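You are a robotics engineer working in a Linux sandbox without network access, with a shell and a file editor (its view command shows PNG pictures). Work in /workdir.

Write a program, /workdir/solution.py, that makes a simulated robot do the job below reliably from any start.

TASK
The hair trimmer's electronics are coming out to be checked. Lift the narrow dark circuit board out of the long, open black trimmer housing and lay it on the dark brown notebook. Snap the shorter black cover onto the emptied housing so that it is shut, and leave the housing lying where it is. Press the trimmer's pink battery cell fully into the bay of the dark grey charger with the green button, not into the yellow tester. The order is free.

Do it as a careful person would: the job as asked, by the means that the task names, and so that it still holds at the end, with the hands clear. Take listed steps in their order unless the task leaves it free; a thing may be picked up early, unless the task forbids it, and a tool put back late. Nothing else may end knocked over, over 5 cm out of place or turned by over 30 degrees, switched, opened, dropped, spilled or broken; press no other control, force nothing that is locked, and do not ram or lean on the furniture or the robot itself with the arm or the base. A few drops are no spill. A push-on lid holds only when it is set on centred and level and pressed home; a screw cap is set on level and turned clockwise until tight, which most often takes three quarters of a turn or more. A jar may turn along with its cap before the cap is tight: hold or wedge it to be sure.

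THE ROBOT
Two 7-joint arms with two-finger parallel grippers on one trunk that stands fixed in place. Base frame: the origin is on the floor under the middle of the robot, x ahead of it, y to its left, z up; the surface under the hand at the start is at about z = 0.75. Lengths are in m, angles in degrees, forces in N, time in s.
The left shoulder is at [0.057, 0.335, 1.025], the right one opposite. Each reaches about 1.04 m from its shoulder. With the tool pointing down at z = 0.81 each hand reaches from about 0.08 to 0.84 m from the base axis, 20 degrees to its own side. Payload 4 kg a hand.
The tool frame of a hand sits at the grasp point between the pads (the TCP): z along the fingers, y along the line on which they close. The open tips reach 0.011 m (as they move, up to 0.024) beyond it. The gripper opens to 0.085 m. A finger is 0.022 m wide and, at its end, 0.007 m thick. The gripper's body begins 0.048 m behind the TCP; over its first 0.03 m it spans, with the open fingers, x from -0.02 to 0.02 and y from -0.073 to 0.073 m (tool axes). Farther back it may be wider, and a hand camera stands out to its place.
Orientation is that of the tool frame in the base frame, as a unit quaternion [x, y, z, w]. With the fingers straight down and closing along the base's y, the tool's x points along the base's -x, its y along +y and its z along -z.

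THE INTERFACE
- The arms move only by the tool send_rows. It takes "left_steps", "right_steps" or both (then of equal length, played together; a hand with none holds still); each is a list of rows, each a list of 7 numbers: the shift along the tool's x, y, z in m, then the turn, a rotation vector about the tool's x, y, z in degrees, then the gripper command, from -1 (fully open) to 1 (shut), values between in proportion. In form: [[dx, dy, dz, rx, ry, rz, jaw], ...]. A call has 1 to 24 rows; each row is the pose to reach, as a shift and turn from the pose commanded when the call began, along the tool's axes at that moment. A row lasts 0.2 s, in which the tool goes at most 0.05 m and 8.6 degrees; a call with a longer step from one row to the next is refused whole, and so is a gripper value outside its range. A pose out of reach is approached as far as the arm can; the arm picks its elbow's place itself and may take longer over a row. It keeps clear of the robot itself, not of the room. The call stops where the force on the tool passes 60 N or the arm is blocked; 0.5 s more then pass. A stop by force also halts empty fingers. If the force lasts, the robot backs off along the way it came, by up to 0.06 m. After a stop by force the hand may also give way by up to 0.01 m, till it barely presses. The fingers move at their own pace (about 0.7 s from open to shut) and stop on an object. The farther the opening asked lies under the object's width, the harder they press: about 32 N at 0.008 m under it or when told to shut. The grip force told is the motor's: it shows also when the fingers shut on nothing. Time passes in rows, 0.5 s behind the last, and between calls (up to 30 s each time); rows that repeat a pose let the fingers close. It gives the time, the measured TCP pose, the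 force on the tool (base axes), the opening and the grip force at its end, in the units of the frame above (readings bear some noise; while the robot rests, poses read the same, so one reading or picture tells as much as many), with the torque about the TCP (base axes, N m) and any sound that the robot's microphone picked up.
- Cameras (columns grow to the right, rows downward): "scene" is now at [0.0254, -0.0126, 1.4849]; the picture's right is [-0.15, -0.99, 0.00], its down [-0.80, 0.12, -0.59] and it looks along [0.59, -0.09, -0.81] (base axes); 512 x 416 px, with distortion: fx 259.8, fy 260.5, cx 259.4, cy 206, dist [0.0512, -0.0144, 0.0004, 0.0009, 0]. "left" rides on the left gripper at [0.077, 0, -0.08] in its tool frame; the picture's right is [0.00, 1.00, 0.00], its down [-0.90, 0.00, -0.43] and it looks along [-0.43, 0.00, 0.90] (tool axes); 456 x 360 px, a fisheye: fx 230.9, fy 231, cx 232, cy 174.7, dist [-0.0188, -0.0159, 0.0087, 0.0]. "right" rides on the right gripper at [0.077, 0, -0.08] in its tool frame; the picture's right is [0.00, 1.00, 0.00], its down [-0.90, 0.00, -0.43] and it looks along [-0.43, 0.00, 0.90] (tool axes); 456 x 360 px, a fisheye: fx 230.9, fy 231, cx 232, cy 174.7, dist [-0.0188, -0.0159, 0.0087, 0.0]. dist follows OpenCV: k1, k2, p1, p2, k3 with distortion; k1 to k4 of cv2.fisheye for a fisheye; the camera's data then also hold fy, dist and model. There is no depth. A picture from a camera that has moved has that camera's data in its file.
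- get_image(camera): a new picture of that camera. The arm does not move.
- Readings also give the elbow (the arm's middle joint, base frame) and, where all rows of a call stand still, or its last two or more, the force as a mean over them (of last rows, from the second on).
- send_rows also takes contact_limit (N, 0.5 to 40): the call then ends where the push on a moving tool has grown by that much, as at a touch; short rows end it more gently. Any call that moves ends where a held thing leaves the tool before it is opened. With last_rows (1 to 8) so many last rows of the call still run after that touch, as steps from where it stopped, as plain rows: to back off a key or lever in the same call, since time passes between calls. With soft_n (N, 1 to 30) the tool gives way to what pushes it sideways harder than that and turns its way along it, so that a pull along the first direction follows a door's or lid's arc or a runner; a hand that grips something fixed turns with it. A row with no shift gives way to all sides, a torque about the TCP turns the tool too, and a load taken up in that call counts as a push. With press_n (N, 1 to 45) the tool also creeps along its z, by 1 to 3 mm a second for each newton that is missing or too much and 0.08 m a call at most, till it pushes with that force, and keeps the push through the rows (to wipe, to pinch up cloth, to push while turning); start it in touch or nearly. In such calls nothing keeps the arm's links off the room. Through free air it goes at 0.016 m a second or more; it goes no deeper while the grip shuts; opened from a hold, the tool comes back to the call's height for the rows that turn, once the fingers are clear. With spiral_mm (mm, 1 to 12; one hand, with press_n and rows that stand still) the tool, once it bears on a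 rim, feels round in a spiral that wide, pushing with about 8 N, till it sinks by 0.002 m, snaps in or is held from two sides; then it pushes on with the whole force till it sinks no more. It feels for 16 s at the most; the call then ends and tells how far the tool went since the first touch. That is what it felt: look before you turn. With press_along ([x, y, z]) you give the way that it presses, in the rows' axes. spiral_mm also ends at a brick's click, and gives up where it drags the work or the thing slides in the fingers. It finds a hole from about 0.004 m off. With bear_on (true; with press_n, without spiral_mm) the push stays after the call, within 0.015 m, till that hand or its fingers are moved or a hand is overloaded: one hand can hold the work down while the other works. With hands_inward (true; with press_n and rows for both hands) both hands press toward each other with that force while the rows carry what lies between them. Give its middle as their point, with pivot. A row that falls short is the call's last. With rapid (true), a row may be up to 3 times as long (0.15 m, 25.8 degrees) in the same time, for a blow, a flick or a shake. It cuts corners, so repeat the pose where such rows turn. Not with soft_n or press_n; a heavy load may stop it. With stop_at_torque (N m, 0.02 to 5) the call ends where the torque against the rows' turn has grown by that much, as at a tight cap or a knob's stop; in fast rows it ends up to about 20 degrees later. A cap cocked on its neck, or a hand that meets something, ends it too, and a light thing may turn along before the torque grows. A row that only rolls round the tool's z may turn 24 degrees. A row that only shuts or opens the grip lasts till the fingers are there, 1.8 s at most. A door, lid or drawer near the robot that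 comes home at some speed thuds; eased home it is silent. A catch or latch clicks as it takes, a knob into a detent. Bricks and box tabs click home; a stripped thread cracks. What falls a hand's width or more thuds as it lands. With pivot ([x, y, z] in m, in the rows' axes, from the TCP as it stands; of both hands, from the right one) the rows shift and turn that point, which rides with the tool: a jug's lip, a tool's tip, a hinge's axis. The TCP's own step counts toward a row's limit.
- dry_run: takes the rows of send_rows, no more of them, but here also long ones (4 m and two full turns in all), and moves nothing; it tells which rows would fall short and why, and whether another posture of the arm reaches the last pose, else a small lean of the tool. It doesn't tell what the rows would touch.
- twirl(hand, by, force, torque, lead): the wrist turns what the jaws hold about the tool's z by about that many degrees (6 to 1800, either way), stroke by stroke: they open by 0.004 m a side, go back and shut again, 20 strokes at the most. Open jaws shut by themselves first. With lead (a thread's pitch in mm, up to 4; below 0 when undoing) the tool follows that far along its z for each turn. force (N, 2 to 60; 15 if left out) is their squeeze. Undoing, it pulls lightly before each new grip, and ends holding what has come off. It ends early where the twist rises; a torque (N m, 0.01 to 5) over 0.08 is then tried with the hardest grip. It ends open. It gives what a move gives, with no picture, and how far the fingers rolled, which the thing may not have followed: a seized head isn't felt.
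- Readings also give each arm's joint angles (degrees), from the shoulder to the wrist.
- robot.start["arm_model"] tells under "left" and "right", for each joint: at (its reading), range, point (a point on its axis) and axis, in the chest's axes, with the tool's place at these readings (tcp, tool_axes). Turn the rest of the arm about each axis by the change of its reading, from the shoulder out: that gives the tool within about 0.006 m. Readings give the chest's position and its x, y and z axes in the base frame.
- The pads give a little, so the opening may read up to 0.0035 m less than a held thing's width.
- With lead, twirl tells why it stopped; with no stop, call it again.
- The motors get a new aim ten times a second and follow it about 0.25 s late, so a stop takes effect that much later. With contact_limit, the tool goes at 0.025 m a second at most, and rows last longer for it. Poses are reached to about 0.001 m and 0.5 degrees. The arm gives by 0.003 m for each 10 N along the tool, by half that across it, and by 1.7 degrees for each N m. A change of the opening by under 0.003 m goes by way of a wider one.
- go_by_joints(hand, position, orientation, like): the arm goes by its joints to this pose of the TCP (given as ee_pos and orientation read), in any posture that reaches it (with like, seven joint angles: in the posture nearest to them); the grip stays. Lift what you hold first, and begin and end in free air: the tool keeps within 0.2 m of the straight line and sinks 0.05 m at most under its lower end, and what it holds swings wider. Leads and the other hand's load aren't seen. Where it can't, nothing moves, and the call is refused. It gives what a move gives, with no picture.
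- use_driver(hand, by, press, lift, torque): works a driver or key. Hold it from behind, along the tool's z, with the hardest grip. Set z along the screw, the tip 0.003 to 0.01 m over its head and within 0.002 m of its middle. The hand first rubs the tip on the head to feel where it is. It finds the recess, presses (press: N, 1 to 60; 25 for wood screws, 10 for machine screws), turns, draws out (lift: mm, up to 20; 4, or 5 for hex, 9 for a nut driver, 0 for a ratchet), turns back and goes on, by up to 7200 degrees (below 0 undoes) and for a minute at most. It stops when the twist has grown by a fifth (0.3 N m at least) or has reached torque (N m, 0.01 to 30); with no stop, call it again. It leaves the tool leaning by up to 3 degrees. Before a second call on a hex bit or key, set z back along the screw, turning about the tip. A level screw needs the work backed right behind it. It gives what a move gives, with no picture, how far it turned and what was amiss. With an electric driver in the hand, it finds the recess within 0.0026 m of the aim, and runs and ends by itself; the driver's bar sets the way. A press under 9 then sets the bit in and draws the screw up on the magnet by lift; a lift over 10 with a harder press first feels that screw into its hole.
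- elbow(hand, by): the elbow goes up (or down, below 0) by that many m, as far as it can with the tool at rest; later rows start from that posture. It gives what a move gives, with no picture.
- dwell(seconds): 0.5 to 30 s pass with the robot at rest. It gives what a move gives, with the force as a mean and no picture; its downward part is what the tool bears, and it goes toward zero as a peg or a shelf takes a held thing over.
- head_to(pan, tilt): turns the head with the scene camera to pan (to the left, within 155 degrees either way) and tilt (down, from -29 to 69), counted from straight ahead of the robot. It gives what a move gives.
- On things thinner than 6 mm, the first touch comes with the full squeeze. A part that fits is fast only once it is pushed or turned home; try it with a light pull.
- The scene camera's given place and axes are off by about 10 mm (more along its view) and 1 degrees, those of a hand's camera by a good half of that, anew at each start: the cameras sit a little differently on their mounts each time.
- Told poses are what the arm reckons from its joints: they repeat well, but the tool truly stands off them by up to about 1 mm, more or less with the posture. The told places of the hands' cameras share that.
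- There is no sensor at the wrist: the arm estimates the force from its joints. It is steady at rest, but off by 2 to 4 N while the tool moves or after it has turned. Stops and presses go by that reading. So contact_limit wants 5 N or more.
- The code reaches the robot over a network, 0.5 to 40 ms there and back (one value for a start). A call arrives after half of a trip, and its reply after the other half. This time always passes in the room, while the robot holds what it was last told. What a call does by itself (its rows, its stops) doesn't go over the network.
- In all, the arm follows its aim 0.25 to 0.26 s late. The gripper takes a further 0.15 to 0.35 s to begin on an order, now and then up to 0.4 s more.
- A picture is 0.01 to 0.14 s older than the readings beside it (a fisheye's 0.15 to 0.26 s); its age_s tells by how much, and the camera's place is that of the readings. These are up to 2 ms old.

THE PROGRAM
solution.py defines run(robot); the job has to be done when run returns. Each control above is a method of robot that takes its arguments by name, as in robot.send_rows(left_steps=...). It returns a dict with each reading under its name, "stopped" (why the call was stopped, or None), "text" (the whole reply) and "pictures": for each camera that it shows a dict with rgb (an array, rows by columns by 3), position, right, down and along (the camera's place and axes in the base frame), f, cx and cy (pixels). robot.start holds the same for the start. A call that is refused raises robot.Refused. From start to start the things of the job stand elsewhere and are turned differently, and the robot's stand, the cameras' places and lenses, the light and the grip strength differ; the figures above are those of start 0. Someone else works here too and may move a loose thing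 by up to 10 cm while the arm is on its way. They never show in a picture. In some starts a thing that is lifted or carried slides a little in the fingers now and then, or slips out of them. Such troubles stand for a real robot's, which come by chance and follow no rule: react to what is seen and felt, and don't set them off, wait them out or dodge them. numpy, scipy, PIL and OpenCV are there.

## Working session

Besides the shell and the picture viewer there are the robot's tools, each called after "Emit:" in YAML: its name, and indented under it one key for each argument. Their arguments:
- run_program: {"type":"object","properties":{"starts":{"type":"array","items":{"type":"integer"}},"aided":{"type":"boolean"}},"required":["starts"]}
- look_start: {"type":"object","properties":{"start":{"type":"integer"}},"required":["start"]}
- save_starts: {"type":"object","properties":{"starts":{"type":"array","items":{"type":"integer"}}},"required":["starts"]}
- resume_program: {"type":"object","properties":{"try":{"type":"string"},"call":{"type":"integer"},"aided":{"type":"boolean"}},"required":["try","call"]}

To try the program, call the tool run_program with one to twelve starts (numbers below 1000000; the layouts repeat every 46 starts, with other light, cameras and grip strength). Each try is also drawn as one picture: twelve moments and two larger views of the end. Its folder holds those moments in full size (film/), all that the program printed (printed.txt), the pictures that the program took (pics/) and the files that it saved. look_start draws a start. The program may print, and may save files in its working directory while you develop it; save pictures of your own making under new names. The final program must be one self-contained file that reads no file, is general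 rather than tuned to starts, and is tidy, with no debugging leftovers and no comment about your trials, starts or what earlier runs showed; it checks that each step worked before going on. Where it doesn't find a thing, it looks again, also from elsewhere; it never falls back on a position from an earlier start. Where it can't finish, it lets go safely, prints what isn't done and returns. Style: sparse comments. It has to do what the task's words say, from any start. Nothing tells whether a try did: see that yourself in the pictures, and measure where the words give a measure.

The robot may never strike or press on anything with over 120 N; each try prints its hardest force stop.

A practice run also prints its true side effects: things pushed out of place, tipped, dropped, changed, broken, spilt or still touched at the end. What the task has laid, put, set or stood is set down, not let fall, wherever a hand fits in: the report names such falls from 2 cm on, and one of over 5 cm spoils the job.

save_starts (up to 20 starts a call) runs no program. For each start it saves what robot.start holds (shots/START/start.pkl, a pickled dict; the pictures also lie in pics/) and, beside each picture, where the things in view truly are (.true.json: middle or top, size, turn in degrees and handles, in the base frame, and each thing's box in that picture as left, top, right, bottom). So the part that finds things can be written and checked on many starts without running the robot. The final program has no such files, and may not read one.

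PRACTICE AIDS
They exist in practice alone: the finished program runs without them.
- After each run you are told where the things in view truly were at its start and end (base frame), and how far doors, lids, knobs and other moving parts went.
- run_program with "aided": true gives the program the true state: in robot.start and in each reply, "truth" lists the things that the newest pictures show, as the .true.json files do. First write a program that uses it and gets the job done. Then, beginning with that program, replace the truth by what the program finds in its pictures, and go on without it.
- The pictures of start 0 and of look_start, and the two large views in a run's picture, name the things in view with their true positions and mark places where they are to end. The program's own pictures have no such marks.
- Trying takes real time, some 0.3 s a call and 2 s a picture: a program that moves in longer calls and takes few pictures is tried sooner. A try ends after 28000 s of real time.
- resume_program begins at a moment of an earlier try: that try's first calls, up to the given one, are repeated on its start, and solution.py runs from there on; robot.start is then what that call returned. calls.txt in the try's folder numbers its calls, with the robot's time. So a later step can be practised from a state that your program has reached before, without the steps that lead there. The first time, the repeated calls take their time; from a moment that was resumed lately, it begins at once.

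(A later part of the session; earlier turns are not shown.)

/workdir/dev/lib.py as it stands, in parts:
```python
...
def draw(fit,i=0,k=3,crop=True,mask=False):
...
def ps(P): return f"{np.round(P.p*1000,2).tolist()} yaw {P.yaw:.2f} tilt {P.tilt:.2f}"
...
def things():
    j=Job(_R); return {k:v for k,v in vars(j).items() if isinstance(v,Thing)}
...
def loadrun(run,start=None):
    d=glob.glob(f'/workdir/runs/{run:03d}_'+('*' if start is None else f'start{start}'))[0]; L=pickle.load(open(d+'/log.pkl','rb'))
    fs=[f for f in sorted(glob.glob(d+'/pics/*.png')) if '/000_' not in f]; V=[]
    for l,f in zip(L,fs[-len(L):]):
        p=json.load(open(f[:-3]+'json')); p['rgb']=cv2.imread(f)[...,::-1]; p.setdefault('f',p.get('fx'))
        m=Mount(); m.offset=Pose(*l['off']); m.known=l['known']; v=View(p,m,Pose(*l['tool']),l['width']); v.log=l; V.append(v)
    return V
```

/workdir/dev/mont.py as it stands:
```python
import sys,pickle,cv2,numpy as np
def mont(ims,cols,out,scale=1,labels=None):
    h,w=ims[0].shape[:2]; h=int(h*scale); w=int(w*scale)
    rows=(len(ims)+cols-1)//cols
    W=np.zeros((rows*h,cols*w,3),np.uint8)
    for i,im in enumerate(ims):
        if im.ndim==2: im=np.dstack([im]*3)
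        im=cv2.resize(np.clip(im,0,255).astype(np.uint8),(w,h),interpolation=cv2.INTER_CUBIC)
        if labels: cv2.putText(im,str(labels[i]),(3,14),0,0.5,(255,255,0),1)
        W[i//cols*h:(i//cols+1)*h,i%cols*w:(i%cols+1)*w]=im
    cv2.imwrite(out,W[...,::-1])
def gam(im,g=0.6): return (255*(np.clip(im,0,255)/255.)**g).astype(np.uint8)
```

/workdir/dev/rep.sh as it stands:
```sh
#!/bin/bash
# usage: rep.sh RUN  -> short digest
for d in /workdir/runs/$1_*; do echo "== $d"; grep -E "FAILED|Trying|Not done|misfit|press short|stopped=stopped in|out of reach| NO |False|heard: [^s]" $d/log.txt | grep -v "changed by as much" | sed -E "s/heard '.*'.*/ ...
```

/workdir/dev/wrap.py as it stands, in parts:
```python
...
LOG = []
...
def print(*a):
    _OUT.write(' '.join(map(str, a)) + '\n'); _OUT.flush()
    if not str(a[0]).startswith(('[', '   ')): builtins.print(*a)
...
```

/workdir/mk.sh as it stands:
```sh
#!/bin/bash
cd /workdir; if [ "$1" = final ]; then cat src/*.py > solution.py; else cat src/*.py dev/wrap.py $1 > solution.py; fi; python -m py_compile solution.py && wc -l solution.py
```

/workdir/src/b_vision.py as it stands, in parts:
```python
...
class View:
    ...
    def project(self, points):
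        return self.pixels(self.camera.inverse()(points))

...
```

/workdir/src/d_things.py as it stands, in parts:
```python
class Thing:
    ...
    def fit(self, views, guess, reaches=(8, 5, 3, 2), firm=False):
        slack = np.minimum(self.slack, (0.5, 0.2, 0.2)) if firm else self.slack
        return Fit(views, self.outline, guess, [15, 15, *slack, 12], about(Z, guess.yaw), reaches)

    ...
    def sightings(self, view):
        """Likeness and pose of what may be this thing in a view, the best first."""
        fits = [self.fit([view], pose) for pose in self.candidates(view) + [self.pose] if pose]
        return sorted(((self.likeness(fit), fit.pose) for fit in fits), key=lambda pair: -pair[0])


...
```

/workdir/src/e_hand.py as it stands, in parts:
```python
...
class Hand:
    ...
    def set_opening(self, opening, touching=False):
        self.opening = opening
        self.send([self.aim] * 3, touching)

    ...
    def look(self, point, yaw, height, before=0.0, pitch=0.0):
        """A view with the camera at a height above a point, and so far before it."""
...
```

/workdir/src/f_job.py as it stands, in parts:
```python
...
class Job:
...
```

Emit:
run_program:
  starts: [3,4,6,7,8,9]

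```text
start 3: the program ran to its end; ended at 473 s after 266 calls; force stops 0; side effects: board tipped; picture: runs/018_start3/film.png
truly, at the start (base frame, m): circuit board middle [0.37, -0.028, 0.76], turned 90.0 degrees; dark notebook middle [0.407, -0.339, 0.755], turned -168.0 degrees; trimmer housing middle [0.37, -0.049, 0.757], turned 90.0 degrees; battery cell middle [0.453, -0.139, 0.757], turned 54.0 degrees; cell charger bay top [0.608, 0.273, 0.774], turned -19.0 degrees; contact cleaner nozzle middle [0.584, -0.416, 0.964], slid to -0.0 (shut 0.0, open 0.003); contact cleaner can middle [0.584, -0.408, 0.853], turned 90.0 degrees; stubby screwdriver middle [0.518, -0.31, 0.766], turned 95.0 degrees; computer mouse middle [0.585, -0.25, 0.772], turned 174.0 degrees; notebook cover middle [0.407, -0.339, 0.761], turned to -0.0 degrees (shut 0.0, open 178.0); flux tin lid middle [0.584, -0.148, 0.768], turned 90.0 degrees; flux brush middle [0.518, -0.153, 0.754], turned -92.0 degrees; clear tape roll middle [0.582, -0.348, 0.762], turned 90.0 degrees; trimmer cover middle [0.32, 0.101, 0.758], turned 90.0 degrees; flux tin middle [0.584, -0.148, 0.761], turned 90.0 degrees; trimmer power button middle [0.319, 0.072, 0.761], slid to -0.0 (shut 0.0, open 0.001)
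truly, at the end (base frame, m): circuit board middle [0.421, -0.204, 0.755], turned 50.0 degrees; dark notebook middle [0.407, -0.339, 0.755], turned -168.0 degrees; trimmer housing middle [0.371, -0.049, 0.757], turned 91.0 degrees; battery cell middle [0.609, 0.274, 0.78], turned 160.0 degrees; cell charger bay top [0.609, 0.273, 0.774], turned -20.0 degrees; contact cleaner nozzle middle [0.584, -0.416, 0.964], slid to -0.0 (shut 0.0, open 0.003); notebook cover middle [0.407, -0.339, 0.761], turned to -0.0 degrees (shut 0.0, open 178.0); contact cleaner can middle [0.584, -0.408, 0.853], turned 90.0 degrees; cell charger plug middle [0.575, 0.427, 0.806], turned 0.0 degrees; stubby screwdriver middle [0.518, -0.31, 0.766], turned 95.0 degrees; cell charger cord middle [0.538, 0.349, 0.758]; clear tape roll middle [0.582, -0.348, 0.762], turned 90.0 degrees; charger button middle [0.571, 0.256, 0.775], slid to -0.0 (shut 0.0, open 0.001); computer mouse middle [0.585, -0.25, 0.772], turned 174.0 degrees; stiff cleaning brush middle [0.522, -0.582, 0.754], turned 93.0 degrees; cell charger middle [0.603, 0.257, 0.768], turned -20.0 degrees
truly, parts that move: contact cleaner nozzle slides from 0 (shut) to 3 (open) mm: -0 at the start, -0 to -0 on the way, -0 at the end; notebook cover turns from 0 (shut) to 178 (open) degrees: -0 at the start, -0 to -0 on the way, -0 at the end; trimmer power button slides from 0 (shut) to 1 (open) mm: -0 at the start, -0 to -0 on the way, -0 at the end; motor spring clip slides from -1 (shut) to 1 (open) mm: -0.6 at the start, -0.6 to -0.6 on the way, -0.6 at the end; circuit board spring contact slides from -1 (shut) to 2 (open) mm: -0.6 at the start, -0.6 to -0.6 on the way, -0.6 at the end; soldering iron button slides from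 0 (shut) to 1 (open) mm: -0 at the start, -0 to -0 on the way, -0 at the end; combination pliers handle turns from 0 (shut) to 28 (open) degrees: 0 at the start, 0 to 0 on the way, 0 at the end; cell tester spring contact slides from -1 (shut) to 2 (open) mm: -0.6 at the start, -0.6 to -0.6 on the way, -0.6 at the end
Trying again: the board slipped out of the fingers.
Trying again: the board is not to be seen.
Trying again: the board is not to be seen.
Trying again: the board is not to be seen.
Trying again: the board is not to be seen.
Not done: the board is not on the notebook.
Not done: the cover is not on the housing.
Trying again: the cell does not look the same from all sides.

start 4: the program ran to its end; ended at 359 s after 236 calls; force stops 0; side effects: none; picture: runs/018_start4/film.png
truly, at the start (base frame, m): circuit board middle [0.42, 0.022, 0.76], turned 90.0 degrees; dark notebook middle [0.355, -0.281, 0.755], turned 40.0 degrees; trimmer housing middle [0.42, 0.001, 0.757], turned 90.0 degrees; battery cell middle [0.509, 0.396, 0.757], turned -134.0 degrees; cell charger bay top [0.636, 0.288, 0.774], turned -107.0 degrees; flux brush middle [0.568, -0.103, 0.754], turned -92.0 degrees; flux tin lid middle [0.634, -0.098, 0.768], turned 90.0 degrees; flux tin middle [0.634, -0.098, 0.761], turned 90.0 degrees; computer mouse middle [0.635, -0.2, 0.772], turned 174.0 degrees; contact cleaner nozzle middle [0.634, -0.366, 0.964], slid to -0.0 (shut 0.0, open 0.003); brass wool pot middle [0.634, -0.018, 0.766], turned 90.0 degrees; cordless soldering iron middle [0.704, -0.05, 0.784], turned 90.0 degrees; stubby screwdriver middle [0.568, -0.26, 0.766], turned 95.0 degrees; soldering iron stand middle [0.704, -0.078,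 0.77], turned 90.0 degrees; contact cleaner can middle [0.634, -0.358, 0.853], turned 90.0 degrees; clear tape roll middle [0.632, -0.298, 0.762], turned 90.0 degrees
truly, at the end (base frame, m): circuit board middle [0.356, -0.283, 0.77], turned 66.0 degrees; dark notebook middle [0.355, -0.281, 0.755], turned 40.0 degrees; trimmer housing middle [0.42, 0.001, 0.757], turned 90.0 degrees; battery cell middle [0.637, 0.288, 0.781], turned -107.0 degrees; cell charger bay top [0.637, 0.288, 0.774], turned -107.0 degrees; contact cleaner nozzle middle [0.634, -0.366, 0.964], slid to -0.0 (shut 0.0, open 0.003); notebook cover middle [0.355, -0.281, 0.761], turned to -0.0 degrees (shut 0.0, open 178.0); contact cleaner can middle [0.634, -0.358, 0.853], turned 90.0 degrees; stubby screwdriver middle [0.568, -0.26, 0.766], turned 95.0 degrees; cell charger plug middle [0.625, 0.477, 0.806], turned 0.0 degrees; charger button middle [0.618, 0.325, 0.775], slid to -0.0 (shut 0.0, open 0.001); cell charger cord middle [0.608, 0.406, 0.757]; stiff cleaning brush middle [0.572, -0.532, 0.754], turned 93.0 degrees; cell charger middle [0.62, 0.293, 0.768], turned -107.0 degrees; clear tape roll middle [0.632, -0.298, 0.762], turned 90.0 degrees; computer mouse middle [0.635, -0.2, 0.772], turned 174.0 degrees
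truly, parts that move: contact cleaner nozzle slides from 0 (shut) to 3 (open) mm: -0 at the start, -0 to -0 on the way, -0 at the end; notebook cover turns from 0 (shut) to 178 (open) degrees: -0 at the start, -0 to -0 on the way, -0 at the end; charger button slides from 0 (shut) to 1 (open) mm: -0 at the start, -0 to -0 on the way, -0 at the end; motor spring clip slides from -1 (shut) to 1 (open) mm: -0.6 at the start, -0.6 to -0.6 on the way, -0.6 at the end; trimmer power button slides from 0 (shut) to 1 (open) mm: -0 at the start, -0 to -0 on the way, -0 at the end; circuit board spring contact slides from -1 (shut) to 2 (open) mm: -0.6 at the start, -0.6 to -0.6 on the way, -0.6 at the end; soldering iron button slides from 0 (shut) to 1 (open) mm: -0 at the start, -0 to -0 on the way, -0 at the end; cell charger spring contact slides from -1 (shut) to 2 (open) mm: -0.6 at the start, -0.6 to -0.1 on the way, -0.1 at the end

start 6: the program ran to its end; ended at 431 s after 289 calls; force stops 0; side effects: none; picture: runs/018_start6/film.png
truly, at the start (base frame, m): circuit board middle [0.42, 0.072, 0.76], turned 90.0 degrees; dark notebook middle [0.339, -0.199, 0.755], turned 107.0 degrees; trimmer housing middle [0.42, 0.051, 0.757], turned 90.0 degrees; battery cell middle [0.497, -0.01, 0.757], turned 7.0 degrees; cell charger bay top [0.675, 0.336, 0.774], turned -22.0 degrees; contact cleaner nozzle middle [0.634, -0.316, 0.964], slid to -0.0 (shut 0.0, open 0.003); notebook cover middle [0.339, -0.199, 0.761], turned to -0.0 degrees (shut 0.0, open 178.0); flux brush middle [0.568, -0.053, 0.754], turned -92.0 degrees; trimmer cover middle [0.37, 0.201, 0.758], turned 90.0 degrees; stubby screwdriver middle [0.568, -0.21,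 0.766], turned 95.0 degrees; contact cleaner can middle [0.634, -0.308, 0.853], turned 90.0 degrees; computer mouse middle [0.635, -0.15, 0.772], turned 174.0 degrees; flux tin lid middle [0.634, -0.048, 0.768], turned 90.0 degrees; flux tin middle [0.634, -0.048, 0.761], turned 90.0 degrees; cell charger middle [0.669, 0.32, 0.768], turned -22.0 degrees; brass wool pot middle [0.634, 0.032, 0.766], turned 90.0 degrees
truly, at the end (base frame, m): circuit board middle [0.34, -0.202, 0.77], turned 81.0 degrees; dark notebook middle [0.339, -0.199, 0.755], turned 107.0 degrees; trimmer housing middle [0.421, 0.05, 0.757], turned 90.0 degrees; battery cell middle [0.675, 0.338, 0.781], turned 159.0 degrees; cell charger bay top [0.674, 0.337, 0.774], turned -21.0 degrees; contact cleaner nozzle middle [0.634, -0.316, 0.964], slid to -0.0 (shut 0.0, open 0.003); notebook cover middle [0.339, -0.199, 0.761], turned to -0.0 degrees (shut 0.0, open 178.0); contact cleaner can middle [0.634, -0.308, 0.853], turned 90.0 degrees; stiff cleaning brush middle [0.572, -0.482, 0.754], turned 93.0 degrees; cell charger cord middle [0.603, 0.434, 0.758]; cell charger plug middle [0.625, 0.527, 0.806], turned 0.0 degrees; stubby screwdriver middle [0.568, -0.21, 0.766], turned 95.0 degrees; charger button middle [0.636, 0.321, 0.775], slid to -0.0 (shut 0.0, open 0.001); clear tape roll middle [0.632, -0.248, 0.762], turned 90.0 degrees; trimmer cover middle [0.421, 0.072, 0.768], turned 91.0 degrees; cell charger middle [0.668, 0.321, 0.768], turned -21.0 degrees
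truly, parts that move: contact cleaner nozzle slides from 0 (shut) to 3 (open) mm: -0 at the start, -0 to -0 on the way, -0 at the end; notebook cover turns from 0 (shut) to 178 (open) degrees: -0 at the start, -0 to -0 on the way, -0 at the end; motor spring clip slides from -1 (shut) to 1 (open) mm: -0.6 at the start, -0.6 to -0.6 on the way, -0.6 at the end; trimmer power button slides from 0 (shut) to 1 (open) mm: -0 at the start, -0 to -0 on the way, -0 at the end; circuit board spring contact slides from -1 (shut) to 2 (open) mm: -0.6 at the start, -0.6 to -0.6 on the way, -0.6 at the end; soldering iron button slides from 0 (shut) to 1 (open) mm: -0 at the start, -0 to -0 on the way, -0 at the end; combination pliers handle turns from 0 (shut) to 28 (open) degrees: 0 at the start, 0 to 0 on the way, 0 at the end; charger button slides from 0 (shut) to 1 (open) mm: -0 at the start, -0 to -0 on the way, -0 at the end
Trying again: the cover slipped out of the fingers.

start 7: the program ran to its end; ended at 355 s after 230 calls; force stops 0; side effects: none; picture: runs/018_start7/film.png
truly, at the start (base frame, m): circuit board middle [0.37, -0.028, 0.76], turned 90.0 degrees; dark notebook middle [0.307, -0.333, 0.755], turned -94.0 degrees; trimmer housing middle [0.37, -0.049, 0.757], turned 90.0 degrees; battery cell middle [0.418, 0.055, 0.757], turned -162.0 degrees; cell charger bay top [0.599, 0.292, 0.776], turned 172.0 degrees; contact cleaner nozzle middle [0.584, -0.416, 0.964], slid to -0.0 (shut 0.0, open 0.003); flux brush middle [0.518, -0.153, 0.754], turned -92.0 degrees; trimmer cover middle [0.32, 0.101, 0.758], turned 90.0 degrees; flux tin lid middle [0.584, -0.148, 0.768], turned 90.0 degrees; computer mouse middle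 [0.585, -0.25, 0.772], turned 174.0 degrees; flux tin middle [0.584, -0.148, 0.761], turned 90.0 degrees; stubby screwdriver middle [0.518, -0.31, 0.766], turned 95.0 degrees; contact cleaner can middle [0.584, -0.408, 0.853], turned 90.0 degrees; brass wool pot middle [0.584, -0.068, 0.766], turned 90.0 degrees; notebook cover middle [0.307, -0.333, 0.761], turned to -0.0 degrees (shut 0.0, open 178.0); cordless soldering iron middle [0.654, -0.1, 0.784], turned 90.0 degrees
truly, at the end (base frame, m): circuit board middle [0.307, -0.339, 0.77], turned 55.0 degrees; dark notebook middle [0.307, -0.333, 0.755], turned -94.0 degrees; trimmer housing middle [0.37, -0.05, 0.757], turned 90.0 degrees; battery cell middle [0.599, 0.289, 0.784], turned 170.0 degrees; cell charger bay top [0.599, 0.289, 0.777], turned 170.0 degrees; contact cleaner nozzle middle [0.584, -0.416, 0.964], slid to -0.0 (shut 0.0, open 0.003); notebook cover middle [0.307, -0.333, 0.761], turned to -0.0 degrees (shut 0.0, open 178.0); contact cleaner can middle [0.584, -0.408, 0.853], turned 90.0 degrees; cell charger plug middle [0.575, 0.427, 0.806], turned 0.0 degrees; stubby screwdriver middle [0.518, -0.31, 0.766], turned 95.0 degrees; clear tape roll middle [0.582, -0.348, 0.762], turned 90.0 degrees; cell charger middle [0.602, 0.307, 0.774], turned 170.0 degrees; computer mouse middle [0.585, -0.25, 0.772], turned 174.0 degrees; charger button middle [0.634, 0.312, 0.782], slid to -0.0 (shut 0.0, open 0.001); cell charger cord middle [0.616, 0.349, 0.759]; stiff cleaning brush middle [0.522, -0.582, 0.754], turned 93.0 degrees
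truly, parts that move: contact cleaner nozzle slides from 0 (shut) to 3 (open) mm: -0 at the start, -0 to -0 on the way, -0 at the end; notebook cover turns from 0 (shut) to 178 (open) degrees: -0 at the start, -0 to -0 on the way, -0 at the end; motor spring clip slides from -1 (shut) to 1 (open) mm: -0.6 at the start, -0.6 to -0.6 on the way, -0.6 at the end; trimmer power button slides from 0 (shut) to 1 (open) mm: -0 at the start, -0 to -0 on the way, -0 at the end; circuit board spring contact slides from -1 (shut) to 2 (open) mm: -0.6 at the start, -0.6 to -0.6 on the way, -0.6 at the end; soldering iron button slides from 0 (shut) to 1 (open) mm: -0 at the start, -0 to -0 on the way, -0 at the end; cell charger spring contact slides from -1 (shut) to 2 (open) mm: -0.6 at the start, -0.6 to 0.3 on the way, 0.2 at the end; charger button slides from 0 (shut) to 1 (open) mm: -0 at the start, -0 to -0 on the way, -0 at the end

start 8: the program ran to its end; ended at 559 s after 355 calls; force stops 0; side effects: none; picture: runs/018_start8/film.png
truly, at the start (base frame, m): circuit board middle [0.37, 0.072, 0.76], turned 90.0 degrees; dark notebook middle [0.283, -0.276, 0.755], turned 179.0 degrees; trimmer housing middle [0.37, 0.051, 0.757], turned 90.0 degrees; battery cell middle [0.446, 0.128, 0.757], turned -121.0 degrees; cell charger bay top [0.589, 0.387, 0.774], turned 12.0 degrees; cell charger middle [0.592, 0.37, 0.768], turned 12.0 degrees; cell charger cord middle [0.533, 0.439, 0.757]; trimmer cover middle [0.32, 0.201, 0.758], turned 90.0 degrees; trimmer power button middle [0.319, 0.172, 0.761], slid to -0.0 (shut 0.0, open 0.001); cell charger plug middle [0.575, 0.527, 0.806], turned 0.0 degrees; circuit board spring contact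 middle [0.367, 0.053, 0.759], slid to -0.0006 (shut -0.001, open 0.002); flux brush middle [0.518, -0.053, 0.754], turned -92.0 degrees; contact cleaner nozzle middle [0.584, -0.316, 0.964], slid to -0.0 (shut 0.0, open 0.003); cell tester middle [0.675, 0.165, 0.764], turned -90.0 degrees; flux tin lid middle [0.584, -0.048, 0.768], turned 90.0 degrees; flux tin middle [0.584, -0.048, 0.761], turned 90.0 degrees
truly, at the end (base frame, m): circuit board middle [0.281, -0.28, 0.77], turned 70.0 degrees; dark notebook middle [0.283, -0.276, 0.755], turned 179.0 degrees; trimmer housing middle [0.371, 0.052, 0.757], turned 92.0 degrees; battery cell middle [0.446, 0.128, 0.757], turned -121.0 degrees; cell charger bay top [0.589, 0.387, 0.774], turned 12.0 degrees; contact cleaner nozzle middle [0.584, -0.316, 0.964], slid to -0.0 (shut 0.0, open 0.003); contact cleaner can middle [0.584, -0.308, 0.853], turned 90.0 degrees; notebook cover middle [0.283, -0.276, 0.761], turned to -0.0 degrees (shut 0.0, open 178.0); trimmer cover middle [0.32, 0.201, 0.758], turned 90.0 degrees; charger button middle [0.565, 0.352, 0.775], slid to -0.0 (shut 0.0, open 0.001); cell charger cord middle [0.533, 0.439, 0.757]; stiff cleaning brush middle [0.522, -0.482, 0.754], turned 93.0 degrees; cell charger plug middle [0.575, 0.527, 0.806], turned 0.0 degrees; trimmer power button middle [0.319, 0.172, 0.761], slid to -0.0 (shut 0.0, open 0.001); stubby screwdriver middle [0.518, -0.21, 0.766], turned 95.0 degrees; cell charger middle [0.592, 0.37, 0.768], turned 12.0 degrees
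truly, parts that move: trimmer power button slides from 0 (shut) to 1 (open) mm: -0 at the start, -0 to -0 on the way, -0 at the end; circuit board spring contact slides from -1 (shut) to 2 (open) mm: -0.6 at the start, -0.6 to -0.6 on the way, -0.6 at the end; contact cleaner nozzle slides from 0 (shut) to 3 (open) mm: -0 at the start, -0 to -0 on the way, -0 at the end; notebook cover turns from 0 (shut) to 178 (open) degrees: -0 at the start, -0 to -0 on the way, -0 at the end; motor spring clip slides from -1 (shut) to 1 (open) mm: -0.6 at the start, -0.6 to -0.6 on the way, -0.6 at the end; cell charger spring contact slides from -1 (shut) to 2 (open) mm: -0.6 at the start, -0.6 to -0.6 on the way, -0.6 at the end; charger button slides from 0 (shut) to 1 (open) mm: -0 at the start, -0 to -0 on the way, -0 at the end; soldering iron button slides from 0 (shut) to 1 (open) mm: -0 at the start, -0 to -0 on the way, -0 at the end
Trying again: the housing is not to be seen.
Trying again: the housing is not to be seen.
Trying again: the housing is not to be seen.
Trying again: the housing is not to be seen.
Trying again: the housing is not to be seen.
Not done: the cover is not on the housing.
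Trying again: the housing is not to be seen.
Trying again: the housing is not to be seen.
Trying again: the housing is not to be seen.
Trying again: the housing is not to be seen.
Trying again: the housing is not to be seen.
Not done: the cell is not in the charger.

start 9: the program ran to its end; ended at 340 s after 226 calls; force stops 0; side effects: circuit board was let fall 2 cm into its place; picture: runs/018_start9/film.png
truly, at the start (base frame, m): circuit board middle [0.47, 0.022, 0.76], turned 90.0 degrees; dark notebook middle [0.409, -0.304, 0.755], turned -136.0 degrees; trimmer housing middle [0.47, 0.001, 0.757], turned 90.0 degrees; battery cell middle [0.485, 0.113, 0.757], turned -115.0 degrees; cell charger bay top [0.682, 0.295, 0.774], turned -21.0 degrees; trimmer cover middle [0.42, 0.151, 0.758], turned 90.0 degrees; cell charger cord middle [0.635, 0.391, 0.758]; cell charger middle [0.676, 0.279, 0.768], turned -21.0 degrees; cell charger plug middle [0.675, 0.477, 0.806], turned 0.0 degrees; contact cleaner nozzle middle [0.684, -0.366, 0.964], slid to -0.0 (shut 0.0, open 0.003); notebook cover middle [0.409, -0.304, 0.761], turned to -0.0 degrees (shut 0.0, open 178.0); flux brush middle [0.618, -0.103, 0.754], turned -92.0 degrees; stubby screwdriver middle [0.618, -0.26, 0.766], turned 95.0 degrees; flux tin lid middle [0.684, -0.098, 0.768], turned 90.0 degrees; computer mouse middle [0.685, -0.2, 0.772], turned 174.0 degrees; flux tin middle [0.684, -0.098, 0.761], turned 90.0 degrees
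truly, at the end (base frame, m): circuit board middle [0.407, -0.31, 0.77], turned 60.0 degrees; dark notebook middle [0.409, -0.304, 0.755], turned -136.0 degrees; trimmer housing middle [0.47, 0.0, 0.757], turned 92.0 degrees; battery cell middle [0.684, 0.294, 0.781], turned -22.0 degrees; cell charger bay top [0.684, 0.295, 0.774], turned -22.0 degrees; notebook cover middle [0.409, -0.304, 0.761], turned to -0.0 degrees (shut 0.0, open 178.0); contact cleaner nozzle middle [0.684, -0.366, 0.964], slid to -0.0 (shut 0.0, open 0.003); contact cleaner can middle [0.684, -0.358, 0.853], turned 90.0 degrees; cell charger cord middle [0.635, 0.391, 0.758]; stubby screwdriver middle [0.618, -0.26, 0.766], turned 95.0 degrees; cell charger plug middle [0.675, 0.477, 0.806], turned 0.0 degrees; charger button middle [0.645, 0.279, 0.775], slid to -0.0 (shut 0.0, open 0.001); stiff cleaning brush middle [0.622, -0.532, 0.754], turned 93.0 degrees; cell charger middle [0.677, 0.279, 0.768], turned -22.0 degrees; clear tape roll middle [0.682, -0.298, 0.762], turned 90.0 degrees
truly, parts that move: contact cleaner nozzle slides from 0 (shut) to 3 (open) mm: -0 at the start, -0 to -0 on the way, -0 at the end; notebook cover turns from 0 (shut) to 178 (open) degrees: -0 at the start, -0 to -0 on the way, -0 at the end; motor spring clip slides from -1 (shut) to 1 (open) mm: -0.6 at the start, -0.6 to -0.6 on the way, -0.6 at the end; trimmer power button slides from 0 (shut) to 1 (open) mm: -0 at the start, -0 to -0 on the way, -0 at the end; soldering iron button slides from 0 (shut) to 1 (open) mm: -0 at the start, -0 to -0 on the way, -0 at the end; circuit board spring contact slides from -1 (shut) to 2 (open) mm: -0.6 at the start, -0.6 to -0.6 on the way, -0.6 at the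 end; charger button slides from 0 (shut) to 1 (open) mm: -0 at the start, -0 to -0 on the way, -0 at the end; combination pliers handle turns from 0 (shut) to 28 (open) degrees: 0 at the start, 0 to 0 on the way, 0 at the end
Trying again: the board slipped out of the fingers.
```

```bash
cd /workdir && dev/rep.sh 018 170 12; echo; grep -B3 -A14 "pick board" runs/018_start3/log.txt | cut -c1-200; echo; grep -A16 "pick board" runs/018_start9/log.txt | cut -c1-200
```

```text
== /workdir/runs/018_start3
[56 v12]    right stopped=stopped in row 14 (right hand): the held thing left the tool[] at (397.1 -261.8 820.2) y-26.6 t0.0 j7 116.6
[56 v12] send FAILED the board slipped out of the fingers
Trying again: the board slipped out of the fingers.
[63 v14] confirm board False from (397.6 -262.0 752.0) y0.0 t0.0 ->  [0.33, 0.31, 0.28]
Trying again: the board is not to be seen.
[83 v22] confirm board False from (397.6 -262.0 752.0) y0.0 t0.0 ->  [0.3, 0.25, 0.25]
Trying again: the board is not to be seen.
[103 v30] confirm board False from (397.6 -262.0 752.0) y0.0 t0.0 ->  [0.34, 0.33, 0.31]
Trying again: the board is not to be seen.
[123 v38] confirm board False from (397.6 -262.0 752.0) y0.0 t0.0 ->  [0.36, 0.32, 0.3]
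Trying again: the board is not to be seen.
Not done: the board is not on the notebook.
== /workdir/runs/018_start4
[133 v29] press short -0.2 
   misfit cover 0.6 0.7 (0.6 0.0 0.5) r[-0.2, -0.1, -0.1]
[204 v42] press short 0.9 
[226 v43] press short -3.5 
   misfit cell 0.6 0.9 (0.1 0.5 -0.9) r[0.0, -0.0, -0.2]
== /workdir/runs/018_start6
[116 v28] send FAILED the cover slipped out of the fingers
Trying again: the cover slipped out of the fingers.
[117 v28]    right stopped=stopped in row 2 (left hand): the held thing left the tool[] at (359.6 -380.3 1049.5) y-43.2 t0.3 j7 146.8
[157 v34] press short 1.3 
   misfit cover 0.4 1.8 (-0.1 -0.2 1.7) r[-0.0, -0.1, -0.2]
[189 v36] press short -4.4 
   misfit cover 0.2 1.2 (0.1 0.1 0.9) r[-0.1, -0.3, -0.1]
[257 v49] press short 1.5 
[280 v50] press short -2.5 
   misfit cell 0.3 0.6 (0.3 0.3 -0.5) r[0.0, -0.1, 0.1]
== /workdir/runs/018_start7
[130 v29] press short 1.0 
   misfit cover 1.0 1.1 (0.8 -0.1 0.3) r[-0.2, -0.9, -0.5]
[199 v42] press short 1.5 
[221 v43] press short -1.5 
   misfit cell 1.2 1.3 (-0.1 -1.1 1.2) r[0.0, -0.1, -0.2]
== /workdir/runs/018_start8
[75 v18] confirm housing False from (369.8 51.6 750.7) y90.0 t0.1 ->  [0.66, 0.62, 0.59]
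[82 v21] confirm housing False from (375.1 46.0 750.1) y91.5 t0.0 ->  [0.54, 0.53, 0.5]
[94 v26] confirm housing False from (321.9 184.9 750.0) y90.2 t0.0 ->  [0.76, 0.68, 0.55]
[96 v27] confirm housing False from (324.0 236.3 749.8) y89.5 t0.0 ->  [0.82, 0.79, 0.75]
[96 v27] calibrate FAILED the housing is not to be seen
Trying again: the housing is not to be seen.
[101 v29] confirm housing False from (369.8 51.6 750.7) y90.0 t0.1 ->  [0.6, 0.58, 0.56]
[110 v33] confirm housing False from (375.1 46.7 750.1) y91.4 t0.0 ->  [0.54, 0.53, 0.51]
[122 v38] confirm housing False from (321.5 183.2 750.0) y90.1 t0.0 ->  [0.79, 0.66, 0.64]
[124 v39] confirm housing False from (325.1 233.7 749.6) y89.4 t0.0 ->  [0.86, 0.79, 0.75]
[124 v39] calibrate FAILED the housing is not to be seen
Trying again: the housing is not to be seen.
== /workdir/runs/018_start9
[55 v12]    right stopped=stopped in row 18 (right hand): the held thing left the tool[] at (407.2 -306.7 819.1) y-30.2 t0.6 j7 140.6
[55 v12] send FAILED the board slipped out of the fingers
Trying again: the board slipped out of the fingers.
[127 v27] press short 0.4 
   misfit cover 0.8 2.1 (-0.6 0.6 1.6) r[-0.3, -0.6, 0.1]
[194 v39] press short 1.1 
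[217 v40] press short -2.2 
   misfit cell 0.7 0.4 (-0.1 -0.7 -0.4) r[-0.0, -0.0, 0.0]

[36 v9] confirm board True from (369.3 -24.5 752.3) y90.2 t0.1 -> (369.2 -24.5 752.3) y90.4 t0.3 [0.88, 0.88, 0.3]
[46 v11]    settle board (369.5 -24.0 752.2) y90.4 t0.1 m[0.98, 0.98] sh0.24
[50 v12]    settle board (369.4 -24.0 752.2) y90.4 t0.0 m[0.98, 0.98, 0.71] sh0.24
[54 v12] pick board w0.0481 j7 107.1
[56 v12]    right stopped=stopped in row 14 (right hand): the held thing left the tool; the commanded pose is now the measured one [] at (397.1 -261.8 820.2) y-26.6 t0.0 j7 116.6
[56 v12] send FAILED the board slipped out of the fingers
Trying again: the board slipped out of the fingers.
[60 v13] confirm notebook True from (406.7 -339.2 751.5) y12.0 t0.1 -> (406.7 -339.3 751.2) y12.1 t0.0 [1.0, 1.0, 1.0]
[63 v14] confirm board False from (397.6 -262.0 752.0) y0.0 t0.0 ->  [0.33, 0.31, 0.28]
Trying again: the board is not to be seen.
[80 v21] confirm notebook True from (406.7 -339.3 751.2) y12.1 t0.0 -> (406.5 -339.4 751.0) y12.1 t0.0 [1.0, 1.0, 1.0]
[83 v22] confirm board False from (397.6 -262.0 752.0) y0.0 t0.0 ->  [0.3, 0.25, 0.25]
Trying again: the board is not to be seen.
[100 v29] confirm notebook True from (406.5 -339.4 751.0) y12.1 t0.0 -> (406.7 -339.1 751.5) y12.1 t0.0 [1.0, 1.0, 1.0]
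[103 v30] confirm board False from (397.6 -262.0 752.0) y0.0 t0.0 ->  [0.34, 0.33, 0.31]
Trying again: the board is not to be seen.
[120 v37] confirm notebook True from (406.7 -339.1 751.5) y12.1 t0.0 -> (406.7 -339.4 751.6) y12.1 t0.0 [1.0, 1.0, 1.0]
[123 v38] confirm board False from (397.6 -262.0 752.0) y0.0 t0.0 ->  [0.36, 0.32, 0.3]

[53 v12] pick board w0.048 j7 130.8
[55 v12]    right stopped=stopped in row 18 (right hand): the held thing left the tool; the commanded pose is now the measured one [] at (407.2 -306.7 819.1) y-30.2 t0.6 j7 140.6
[55 v12] send FAILED the board slipped out of the fingers
Trying again: the board slipped out of the fingers.
[59 v13] confirm notebook True from (408.7 -306.1 750.0) y44.4 t0.0 -> (408.3 -305.4 749.4) y44.5 t0.0 [0.99, 0.99, 0.99]
[61 v14] confirm board True from (407.3 -306.4 752.0) y0.0 t0.0 -> (408.4 -306.2 760.5) y60.2 t0.6 [0.88, 0.28, 0.25]
[66 v15] confirm housing True from (469.5 2.0 748.8) y90.7 t0.1 -> (476.3 -4.2 751.8) y91.6 t0.0 [0.99, 0.99, 0.71]
[87 v21] calibrate left (2.4 -6.3 0.4) r[0.3, 0.5, 0.7] housing (469.7 1.0 749.1) y91.3 t0.0 m[0.91, 0.74, 0.76, 0.98, 0.75, 0.89] sh0.43 sw-0.21
[91 v22] confirm cover True from (416.1 144.6 753.8) y90.2 t5.9 -> (419.8 151.1 752.0) y90.1 t3.7 [1.0, 0.82, 0.71]
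[101 v24]    settle cover (419.7 150.3 754.3) y89.5 t4.5 m[0.82, 0.99] sh0.07
[105 v25]    settle cover (419.9 150.5 754.5) y89.6 t4.6 m[0.82, 0.98, 0.98] sh0.31
[109 v25] pick cover w0.0324 j7 84.3
[113 v26]    grip cover (-0.8 -0.4 25.3) r[-0.1, -0.4, -0.6] m0.93 w0.0324
[113 v26]    settle housing (469.7 1.0 749.0) y91.4 t0.0 m[0.77, 0.76, 0.98, 0.75, 0.89, 1.0] sh0.38
[115 v27]    grip cover (-0.7 -0.2 25.4) r[-0.1, -0.6, -0.7] m0.93 w0.0324
[115 v27]    settle housing (469.8 1.1 748.8) y91.3 t0.0 m[0.74, 0.98, 0.76, 0.92, 1.0, 1.0] sh0.33
[124 v27]    left stopped=None ['heard: snap'] at (469.6 22.0 788.1) y91.9 t0.6 j7 63.3
```

```bash
cd /workdir/dev && python - <<'E'
from lib import *
A=loadrun(18,8); B=loadrun(18,3)
mont([gam(v.rgb,0.7) for v in (A[16],A[17],A[18],A[19],B[14],B[22])],3,'a.png',1,['s8 v16','s8 v17','s8 v18','s8 v19','s3 v14','s3 v22'])
E
sed -n 1,16p ../runs/018_start8/log.txt | cut -c1-200
```

```text
[10 v1] confirm housing True from (375.0 47.4 750.8) y-87.7 t0.0 -> (375.9 52.6 744.4) y89.5 t0.0 [0.98, 0.78, 0.53]
[30 v7] calibrate right (-2.4 -4.0 -7.7) r[-0.1, 0.6, 0.2] housing (369.8 51.6 750.7) y90.0 t0.1 m[0.86, 0.77, 0.74, 1.0, 0.73, 0.9] sh0.25 sw-0.19
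[33 v8] confirm notebook True from (281.7 -275.7 751.1) y179.0 t0.0 -> (281.7 -276.4 751.5) y179.0 t0.0 [1.0, 1.0, 0.54]
[40 v10] confirm board True from (369.8 76.1 752.7) y90.0 t0.1 -> (369.4 77.3 754.5) y90.0 t0.9 [0.85, 0.85, 0.31]
[49 v12]    settle board (369.5 76.3 751.7) y90.3 t0.7 m[0.94, 0.83] sh0.20
[53 v13]    settle board (369.4 76.0 752.7) y90.2 t0.0 m[0.95, 0.87, 0.76] sh0.34
[57 v13] pick board w0.0479 j7 132.7
[60 v14]    grip board (-1.4 0.1 33.7) r[-4.1, -4.0, 89.9] m0.87 w0.0479
[60 v14]    settle notebook (281.8 -275.9 751.8) y179.1 t0.0 m[1.0, 1.0] sh0.46
[61 v14]    right stopped=stopped in row 10 (right hand): the force on the tool changed by as much as was asked; the commanded pose now lies on the row's line, as far along as the tool got [] at (281.
[63 v14] lay_down goal (283.3 -276.5 796.5) y-20.2 t5.1
[66 v15] confirm notebook True from (281.8 -275.9 751.8) y179.1 t0.0 -> (281.8 -276.0 751.3) y179.0 t0.0 [1.0, 1.0, 1.0]
[68 v16] confirm board True from (281.0 -276.2 762.2) y69.6 t2.6 -> (282.2 -276.1 762.1) y69.9 t0.9 [0.81, 0.74, 0.33]
[75 v18] confirm housing False from (369.8 51.6 750.7) y90.0 t0.1 ->  [0.66, 0.62, 0.59]
[82 v21] confirm housing False from (375.1 46.0 750.1) y91.5 t0.0 ->  [0.54, 0.53, 0.5]
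[94 v26] confirm housing False from (321.9 184.9 750.0) y90.2 t0.0 ->  [0.76, 0.68, 0.55]
```

View /workdir/dev/a.png

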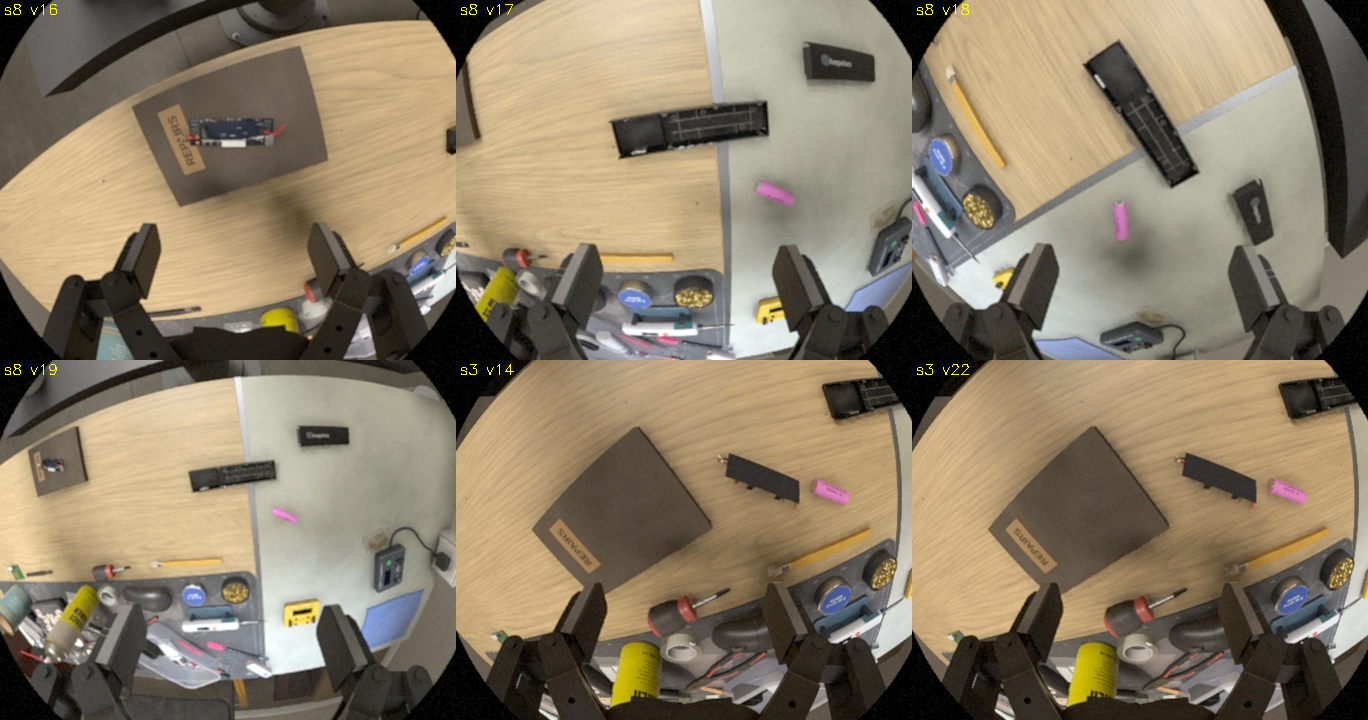

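```bash
cd /workdir/dev && python - <<'E'
from lib import *
T=things(); H=T['housing']; A=loadrun(18,8); ims=[]
for i in (17,18,19):
    for slack in (3,10,20):
        H.slack=(slack,.1,.1)
        r=H.sightings(A[i]); print(i,slack,[(round(float(l),2),ps(p)) for l,p in r[:2]])
        if slack!=10: ims.append(draw(H.fit([A[i]],r[0][1],(3,2)),0,4))
mont(ims,2,'a.png',0.7)
E
```

```text
17 3 [(0.61, '[378.32, 57.14, 750.1] yaw 91.15 tilt 0.00'), (0.59, '[376.09, 92.21, 750.62] yaw 89.65 tilt 0.00')]
17 10 [(0.99, '[373.37, 51.95, 765.41] yaw 91.07 tilt 0.00'), (0.72, '[373.45, 54.72, 764.87] yaw -86.07 tilt 0.01')]
17 20 [(0.99, '[373.38, 51.95, 765.43] yaw 91.06 tilt 0.00'), (0.72, '[373.44, 54.72, 764.91] yaw -86.08 tilt 0.01')]
18 3 [(0.66, '[645.22, 9.43, 750.6] yaw 170.21 tilt 0.00'), (0.62, '[581.37, -6.43, 750.27] yaw 89.77 tilt 0.00')]
18 10 [(0.97, '[372.62, 54.38, 766.08] yaw 91.39 tilt 0.02'), (0.62, '[642.46, 9.4, 752.69] yaw 170.14 tilt 0.00')]
18 20 [(0.97, '[372.62, 54.38, 766.1] yaw 91.39 tilt 0.01'), (0.63, '[636.69, 10.17, 762.22] yaw -11.91 tilt 0.00')]
19 3 [(0.81, '[375.99, 49.42, 750.76] yaw 91.25 tilt 0.00'), (0.79, '[674.21, 17.12, 750.57] yaw -91.34 tilt 0.00')]
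19 10 [(0.96, '[372.84, 52.2, 764.26] yaw 91.16 tilt 0.00'), (0.87, '[372.86, 53.67, 763.49] yaw -85.95 tilt 0.00')]
19 20 [(0.96, '[372.8, 52.22, 764.54] yaw 91.16 tilt 0.00'), (0.87, '[372.82, 53.67, 763.75] yaw -85.94 tilt 0.00')]
```

View /workdir/dev/a.png

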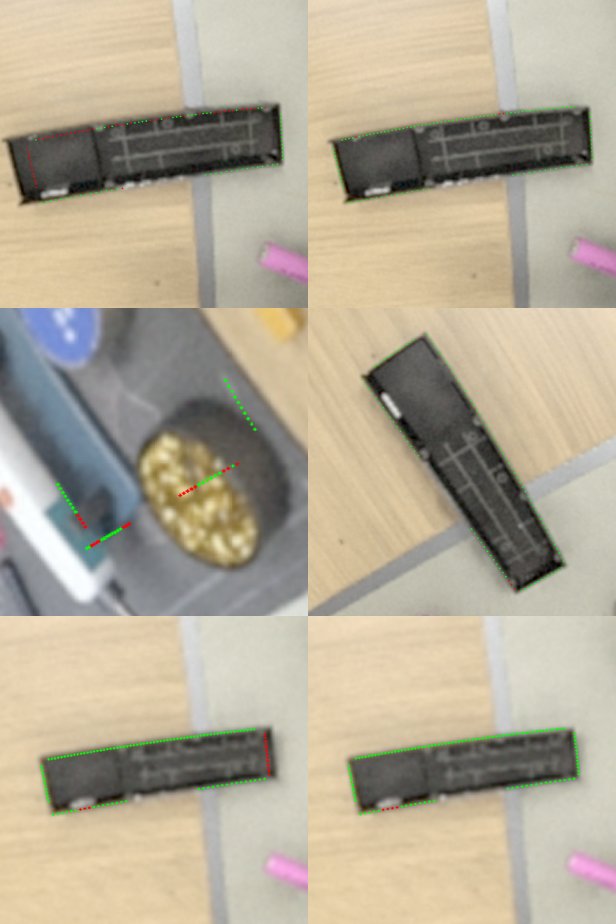

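```bash
cd /workdir && sed -n 52,57p runs/018_start3/calls.txt; grep "calibrate right" runs/018_start3/log.txt; cat > dev/x2.py <<'E'
def T(robot, name, cam='right'):
    r = robot.get_image(camera=cam)
    return [(t['name'][-7:], t['centre'], t.get('yaw'), t.get('tilt'), t.get('foot_top_z')) for t in r['truth'] if name in t['name']]
def run(robot):
    job = Job(robot); h = job.right
    h.set_opening(0.085)
    P = np.array([0.421, -0.204, 0.755])
    try:
        for yaw, height, before, pitch in ((-40, .14, .03, 0), (50, .14, .077, 0), (140, .14, .03, 0), (230, .14, .077, 0), (-40, .12, .12, -20), (140, .12, .12, -20)):
            h.look(P, yaw, height, before, pitch)
        print(T(robot, 'circuit board'))
    finally: pickle.dump(LOG, open('log.pkl', 'wb'))
E
./mk.sh dev/x2.py
```

```text
52 81.9 s send_rows
53 82.8 s send_rows
54 86.0 s send_rows
55 86.9 s send_rows
56 88.6 s send_rows
57 90.1 s send_rows
[30 v7] calibrate right (3.0 -4.1 0.4) r[-1.1, -0.2, 0.2] housing (369.4 -49.0 750.2) y90.2 t0.1 m[0.79, 0.85, 0.76, 0.97, 0.85, 0.87] sh0.31 sw-0.15
998 solution.py
```

Emit:
resume_program:
  try: "runs/018_start3"
  call: 55
  aided: true

```text
start 3: the program ran to its end; ended at 129 s after 28 calls; force stops 0; side effects: board tipped; picture: runs/019_start3/film.png
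truly, at the start (base frame, m): circuit board middle [0.37, -0.028, 0.76], turned 90.0 degrees; dark notebook middle [0.407, -0.339, 0.755], turned -168.0 degrees; trimmer housing middle [0.37, -0.049, 0.757], turned 90.0 degrees; battery cell middle [0.453, -0.139, 0.757], turned 54.0 degrees; cell charger bay top [0.608, 0.273, 0.774], turned -19.0 degrees; contact cleaner nozzle middle [0.584, -0.416, 0.964], slid to -0.0 (shut 0.0, open 0.003); contact cleaner can middle [0.584, -0.408, 0.853], turned 90.0 degrees; stubby screwdriver middle [0.518, -0.31, 0.766], turned 95.0 degrees; computer mouse middle [0.585, -0.25, 0.772], turned 174.0 degrees; notebook cover middle [0.407, -0.339, 0.761], turned to -0.0 degrees (shut 0.0, open 178.0); flux tin lid middle [0.584, -0.148, 0.768], turned 90.0 degrees; flux brush middle [0.518, -0.153, 0.754], turned -92.0 degrees; clear tape roll middle [0.582, -0.348, 0.762], turned 90.0 degrees; trimmer cover middle [0.32, 0.101, 0.758], turned 90.0 degrees; flux tin middle [0.584, -0.148, 0.761], turned 90.0 degrees; trimmer power button middle [0.319, 0.072, 0.761], slid to -0.0 (shut 0.0, open 0.001)
truly, at the end (base frame, m): circuit board middle [0.421, -0.204, 0.755], turned 50.0 degrees; dark notebook middle [0.318, -0.327, 0.755], turned -167.0 degrees; trimmer housing middle [0.371, -0.049, 0.757], turned 91.0 degrees; battery cell middle [0.453, -0.139, 0.757], turned 54.0 degrees; cell charger bay top [0.608, 0.273, 0.774], turned -19.0 degrees; flux brush middle [0.518, -0.153, 0.754], turned -92.0 degrees; stubby screwdriver middle [0.518, -0.31, 0.766], turned 95.0 degrees; computer mouse middle [0.585, -0.25, 0.772], turned 174.0 degrees; flux tin lid middle [0.584, -0.148, 0.768], turned 90.0 degrees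; notebook cover middle [0.318, -0.327, 0.761], turned to -0.0 degrees (shut 0.0, open 178.0); flux tin middle [0.584, -0.148, 0.761], turned 90.0 degrees; clear tape roll middle [0.582, -0.348, 0.762], turned 90.0 degrees; brass wool pot middle [0.584, -0.068, 0.766], turned 90.0 degrees; cordless soldering iron middle [0.654, -0.1, 0.784], turned 90.0 degrees; contact cleaner can middle [0.584, -0.408, 0.853], turned 90.0 degrees; soldering iron stand middle [0.654, -0.128, 0.77], turned 90.0 degrees
truly, parts that move: contact cleaner nozzle slides from 0 (shut) to 3 (open) mm: -0 at the start, -0 to -0 on the way, -0 at the end; notebook cover turns from 0 (shut) to 178 (open) degrees: -0 at the start, -0 to -0 on the way, -0 at the end; trimmer power button slides from 0 (shut) to 1 (open) mm: -0 at the start, -0 to -0 on the way, -0 at the end; combination pliers handle turns from 0 (shut) to 28 (open) degrees: 0 at the start, 0 to 0 on the way, 0 at the end; motor spring clip slides from -1 (shut) to 1 (open) mm: -0.6 at the start, -0.6 to -0.6 on the way, -0.6 at the end; soldering iron button slides from 0 (shut) to 1 (open) mm: -0 at the start, -0 to -0 on the way, -0 at the end; circuit board spring contact slides from -1 (shut) to 2 (open) mm: -0.6 at the start, -0.6 to -0.6 on the way, -0.6 at the end
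```

```bash
cd /workdir/dev && cat ../runs/019_start3/log.txt | cut -c1-200 | tail -5; python - <<'E'
from lib import *
V=loadrun(19); ims=[]
for v in V:
    c=v.project(np.array([[.421,-.204,.755]]))[0].astype(int)
    im=np.pad(v.rgb,((100,100),(100,100),(0,0)))[c[1]+100-85:c[1]+100+85,c[0]+100-85:c[0]+100+85]
    ims.append(gam(im,0.55))
mont(ims,3,'a.png',2.6)
E
```

```text
[('t board', [0.421, -0.204, 0.755], 50.0, 137, [0.741, 0.769])]
```

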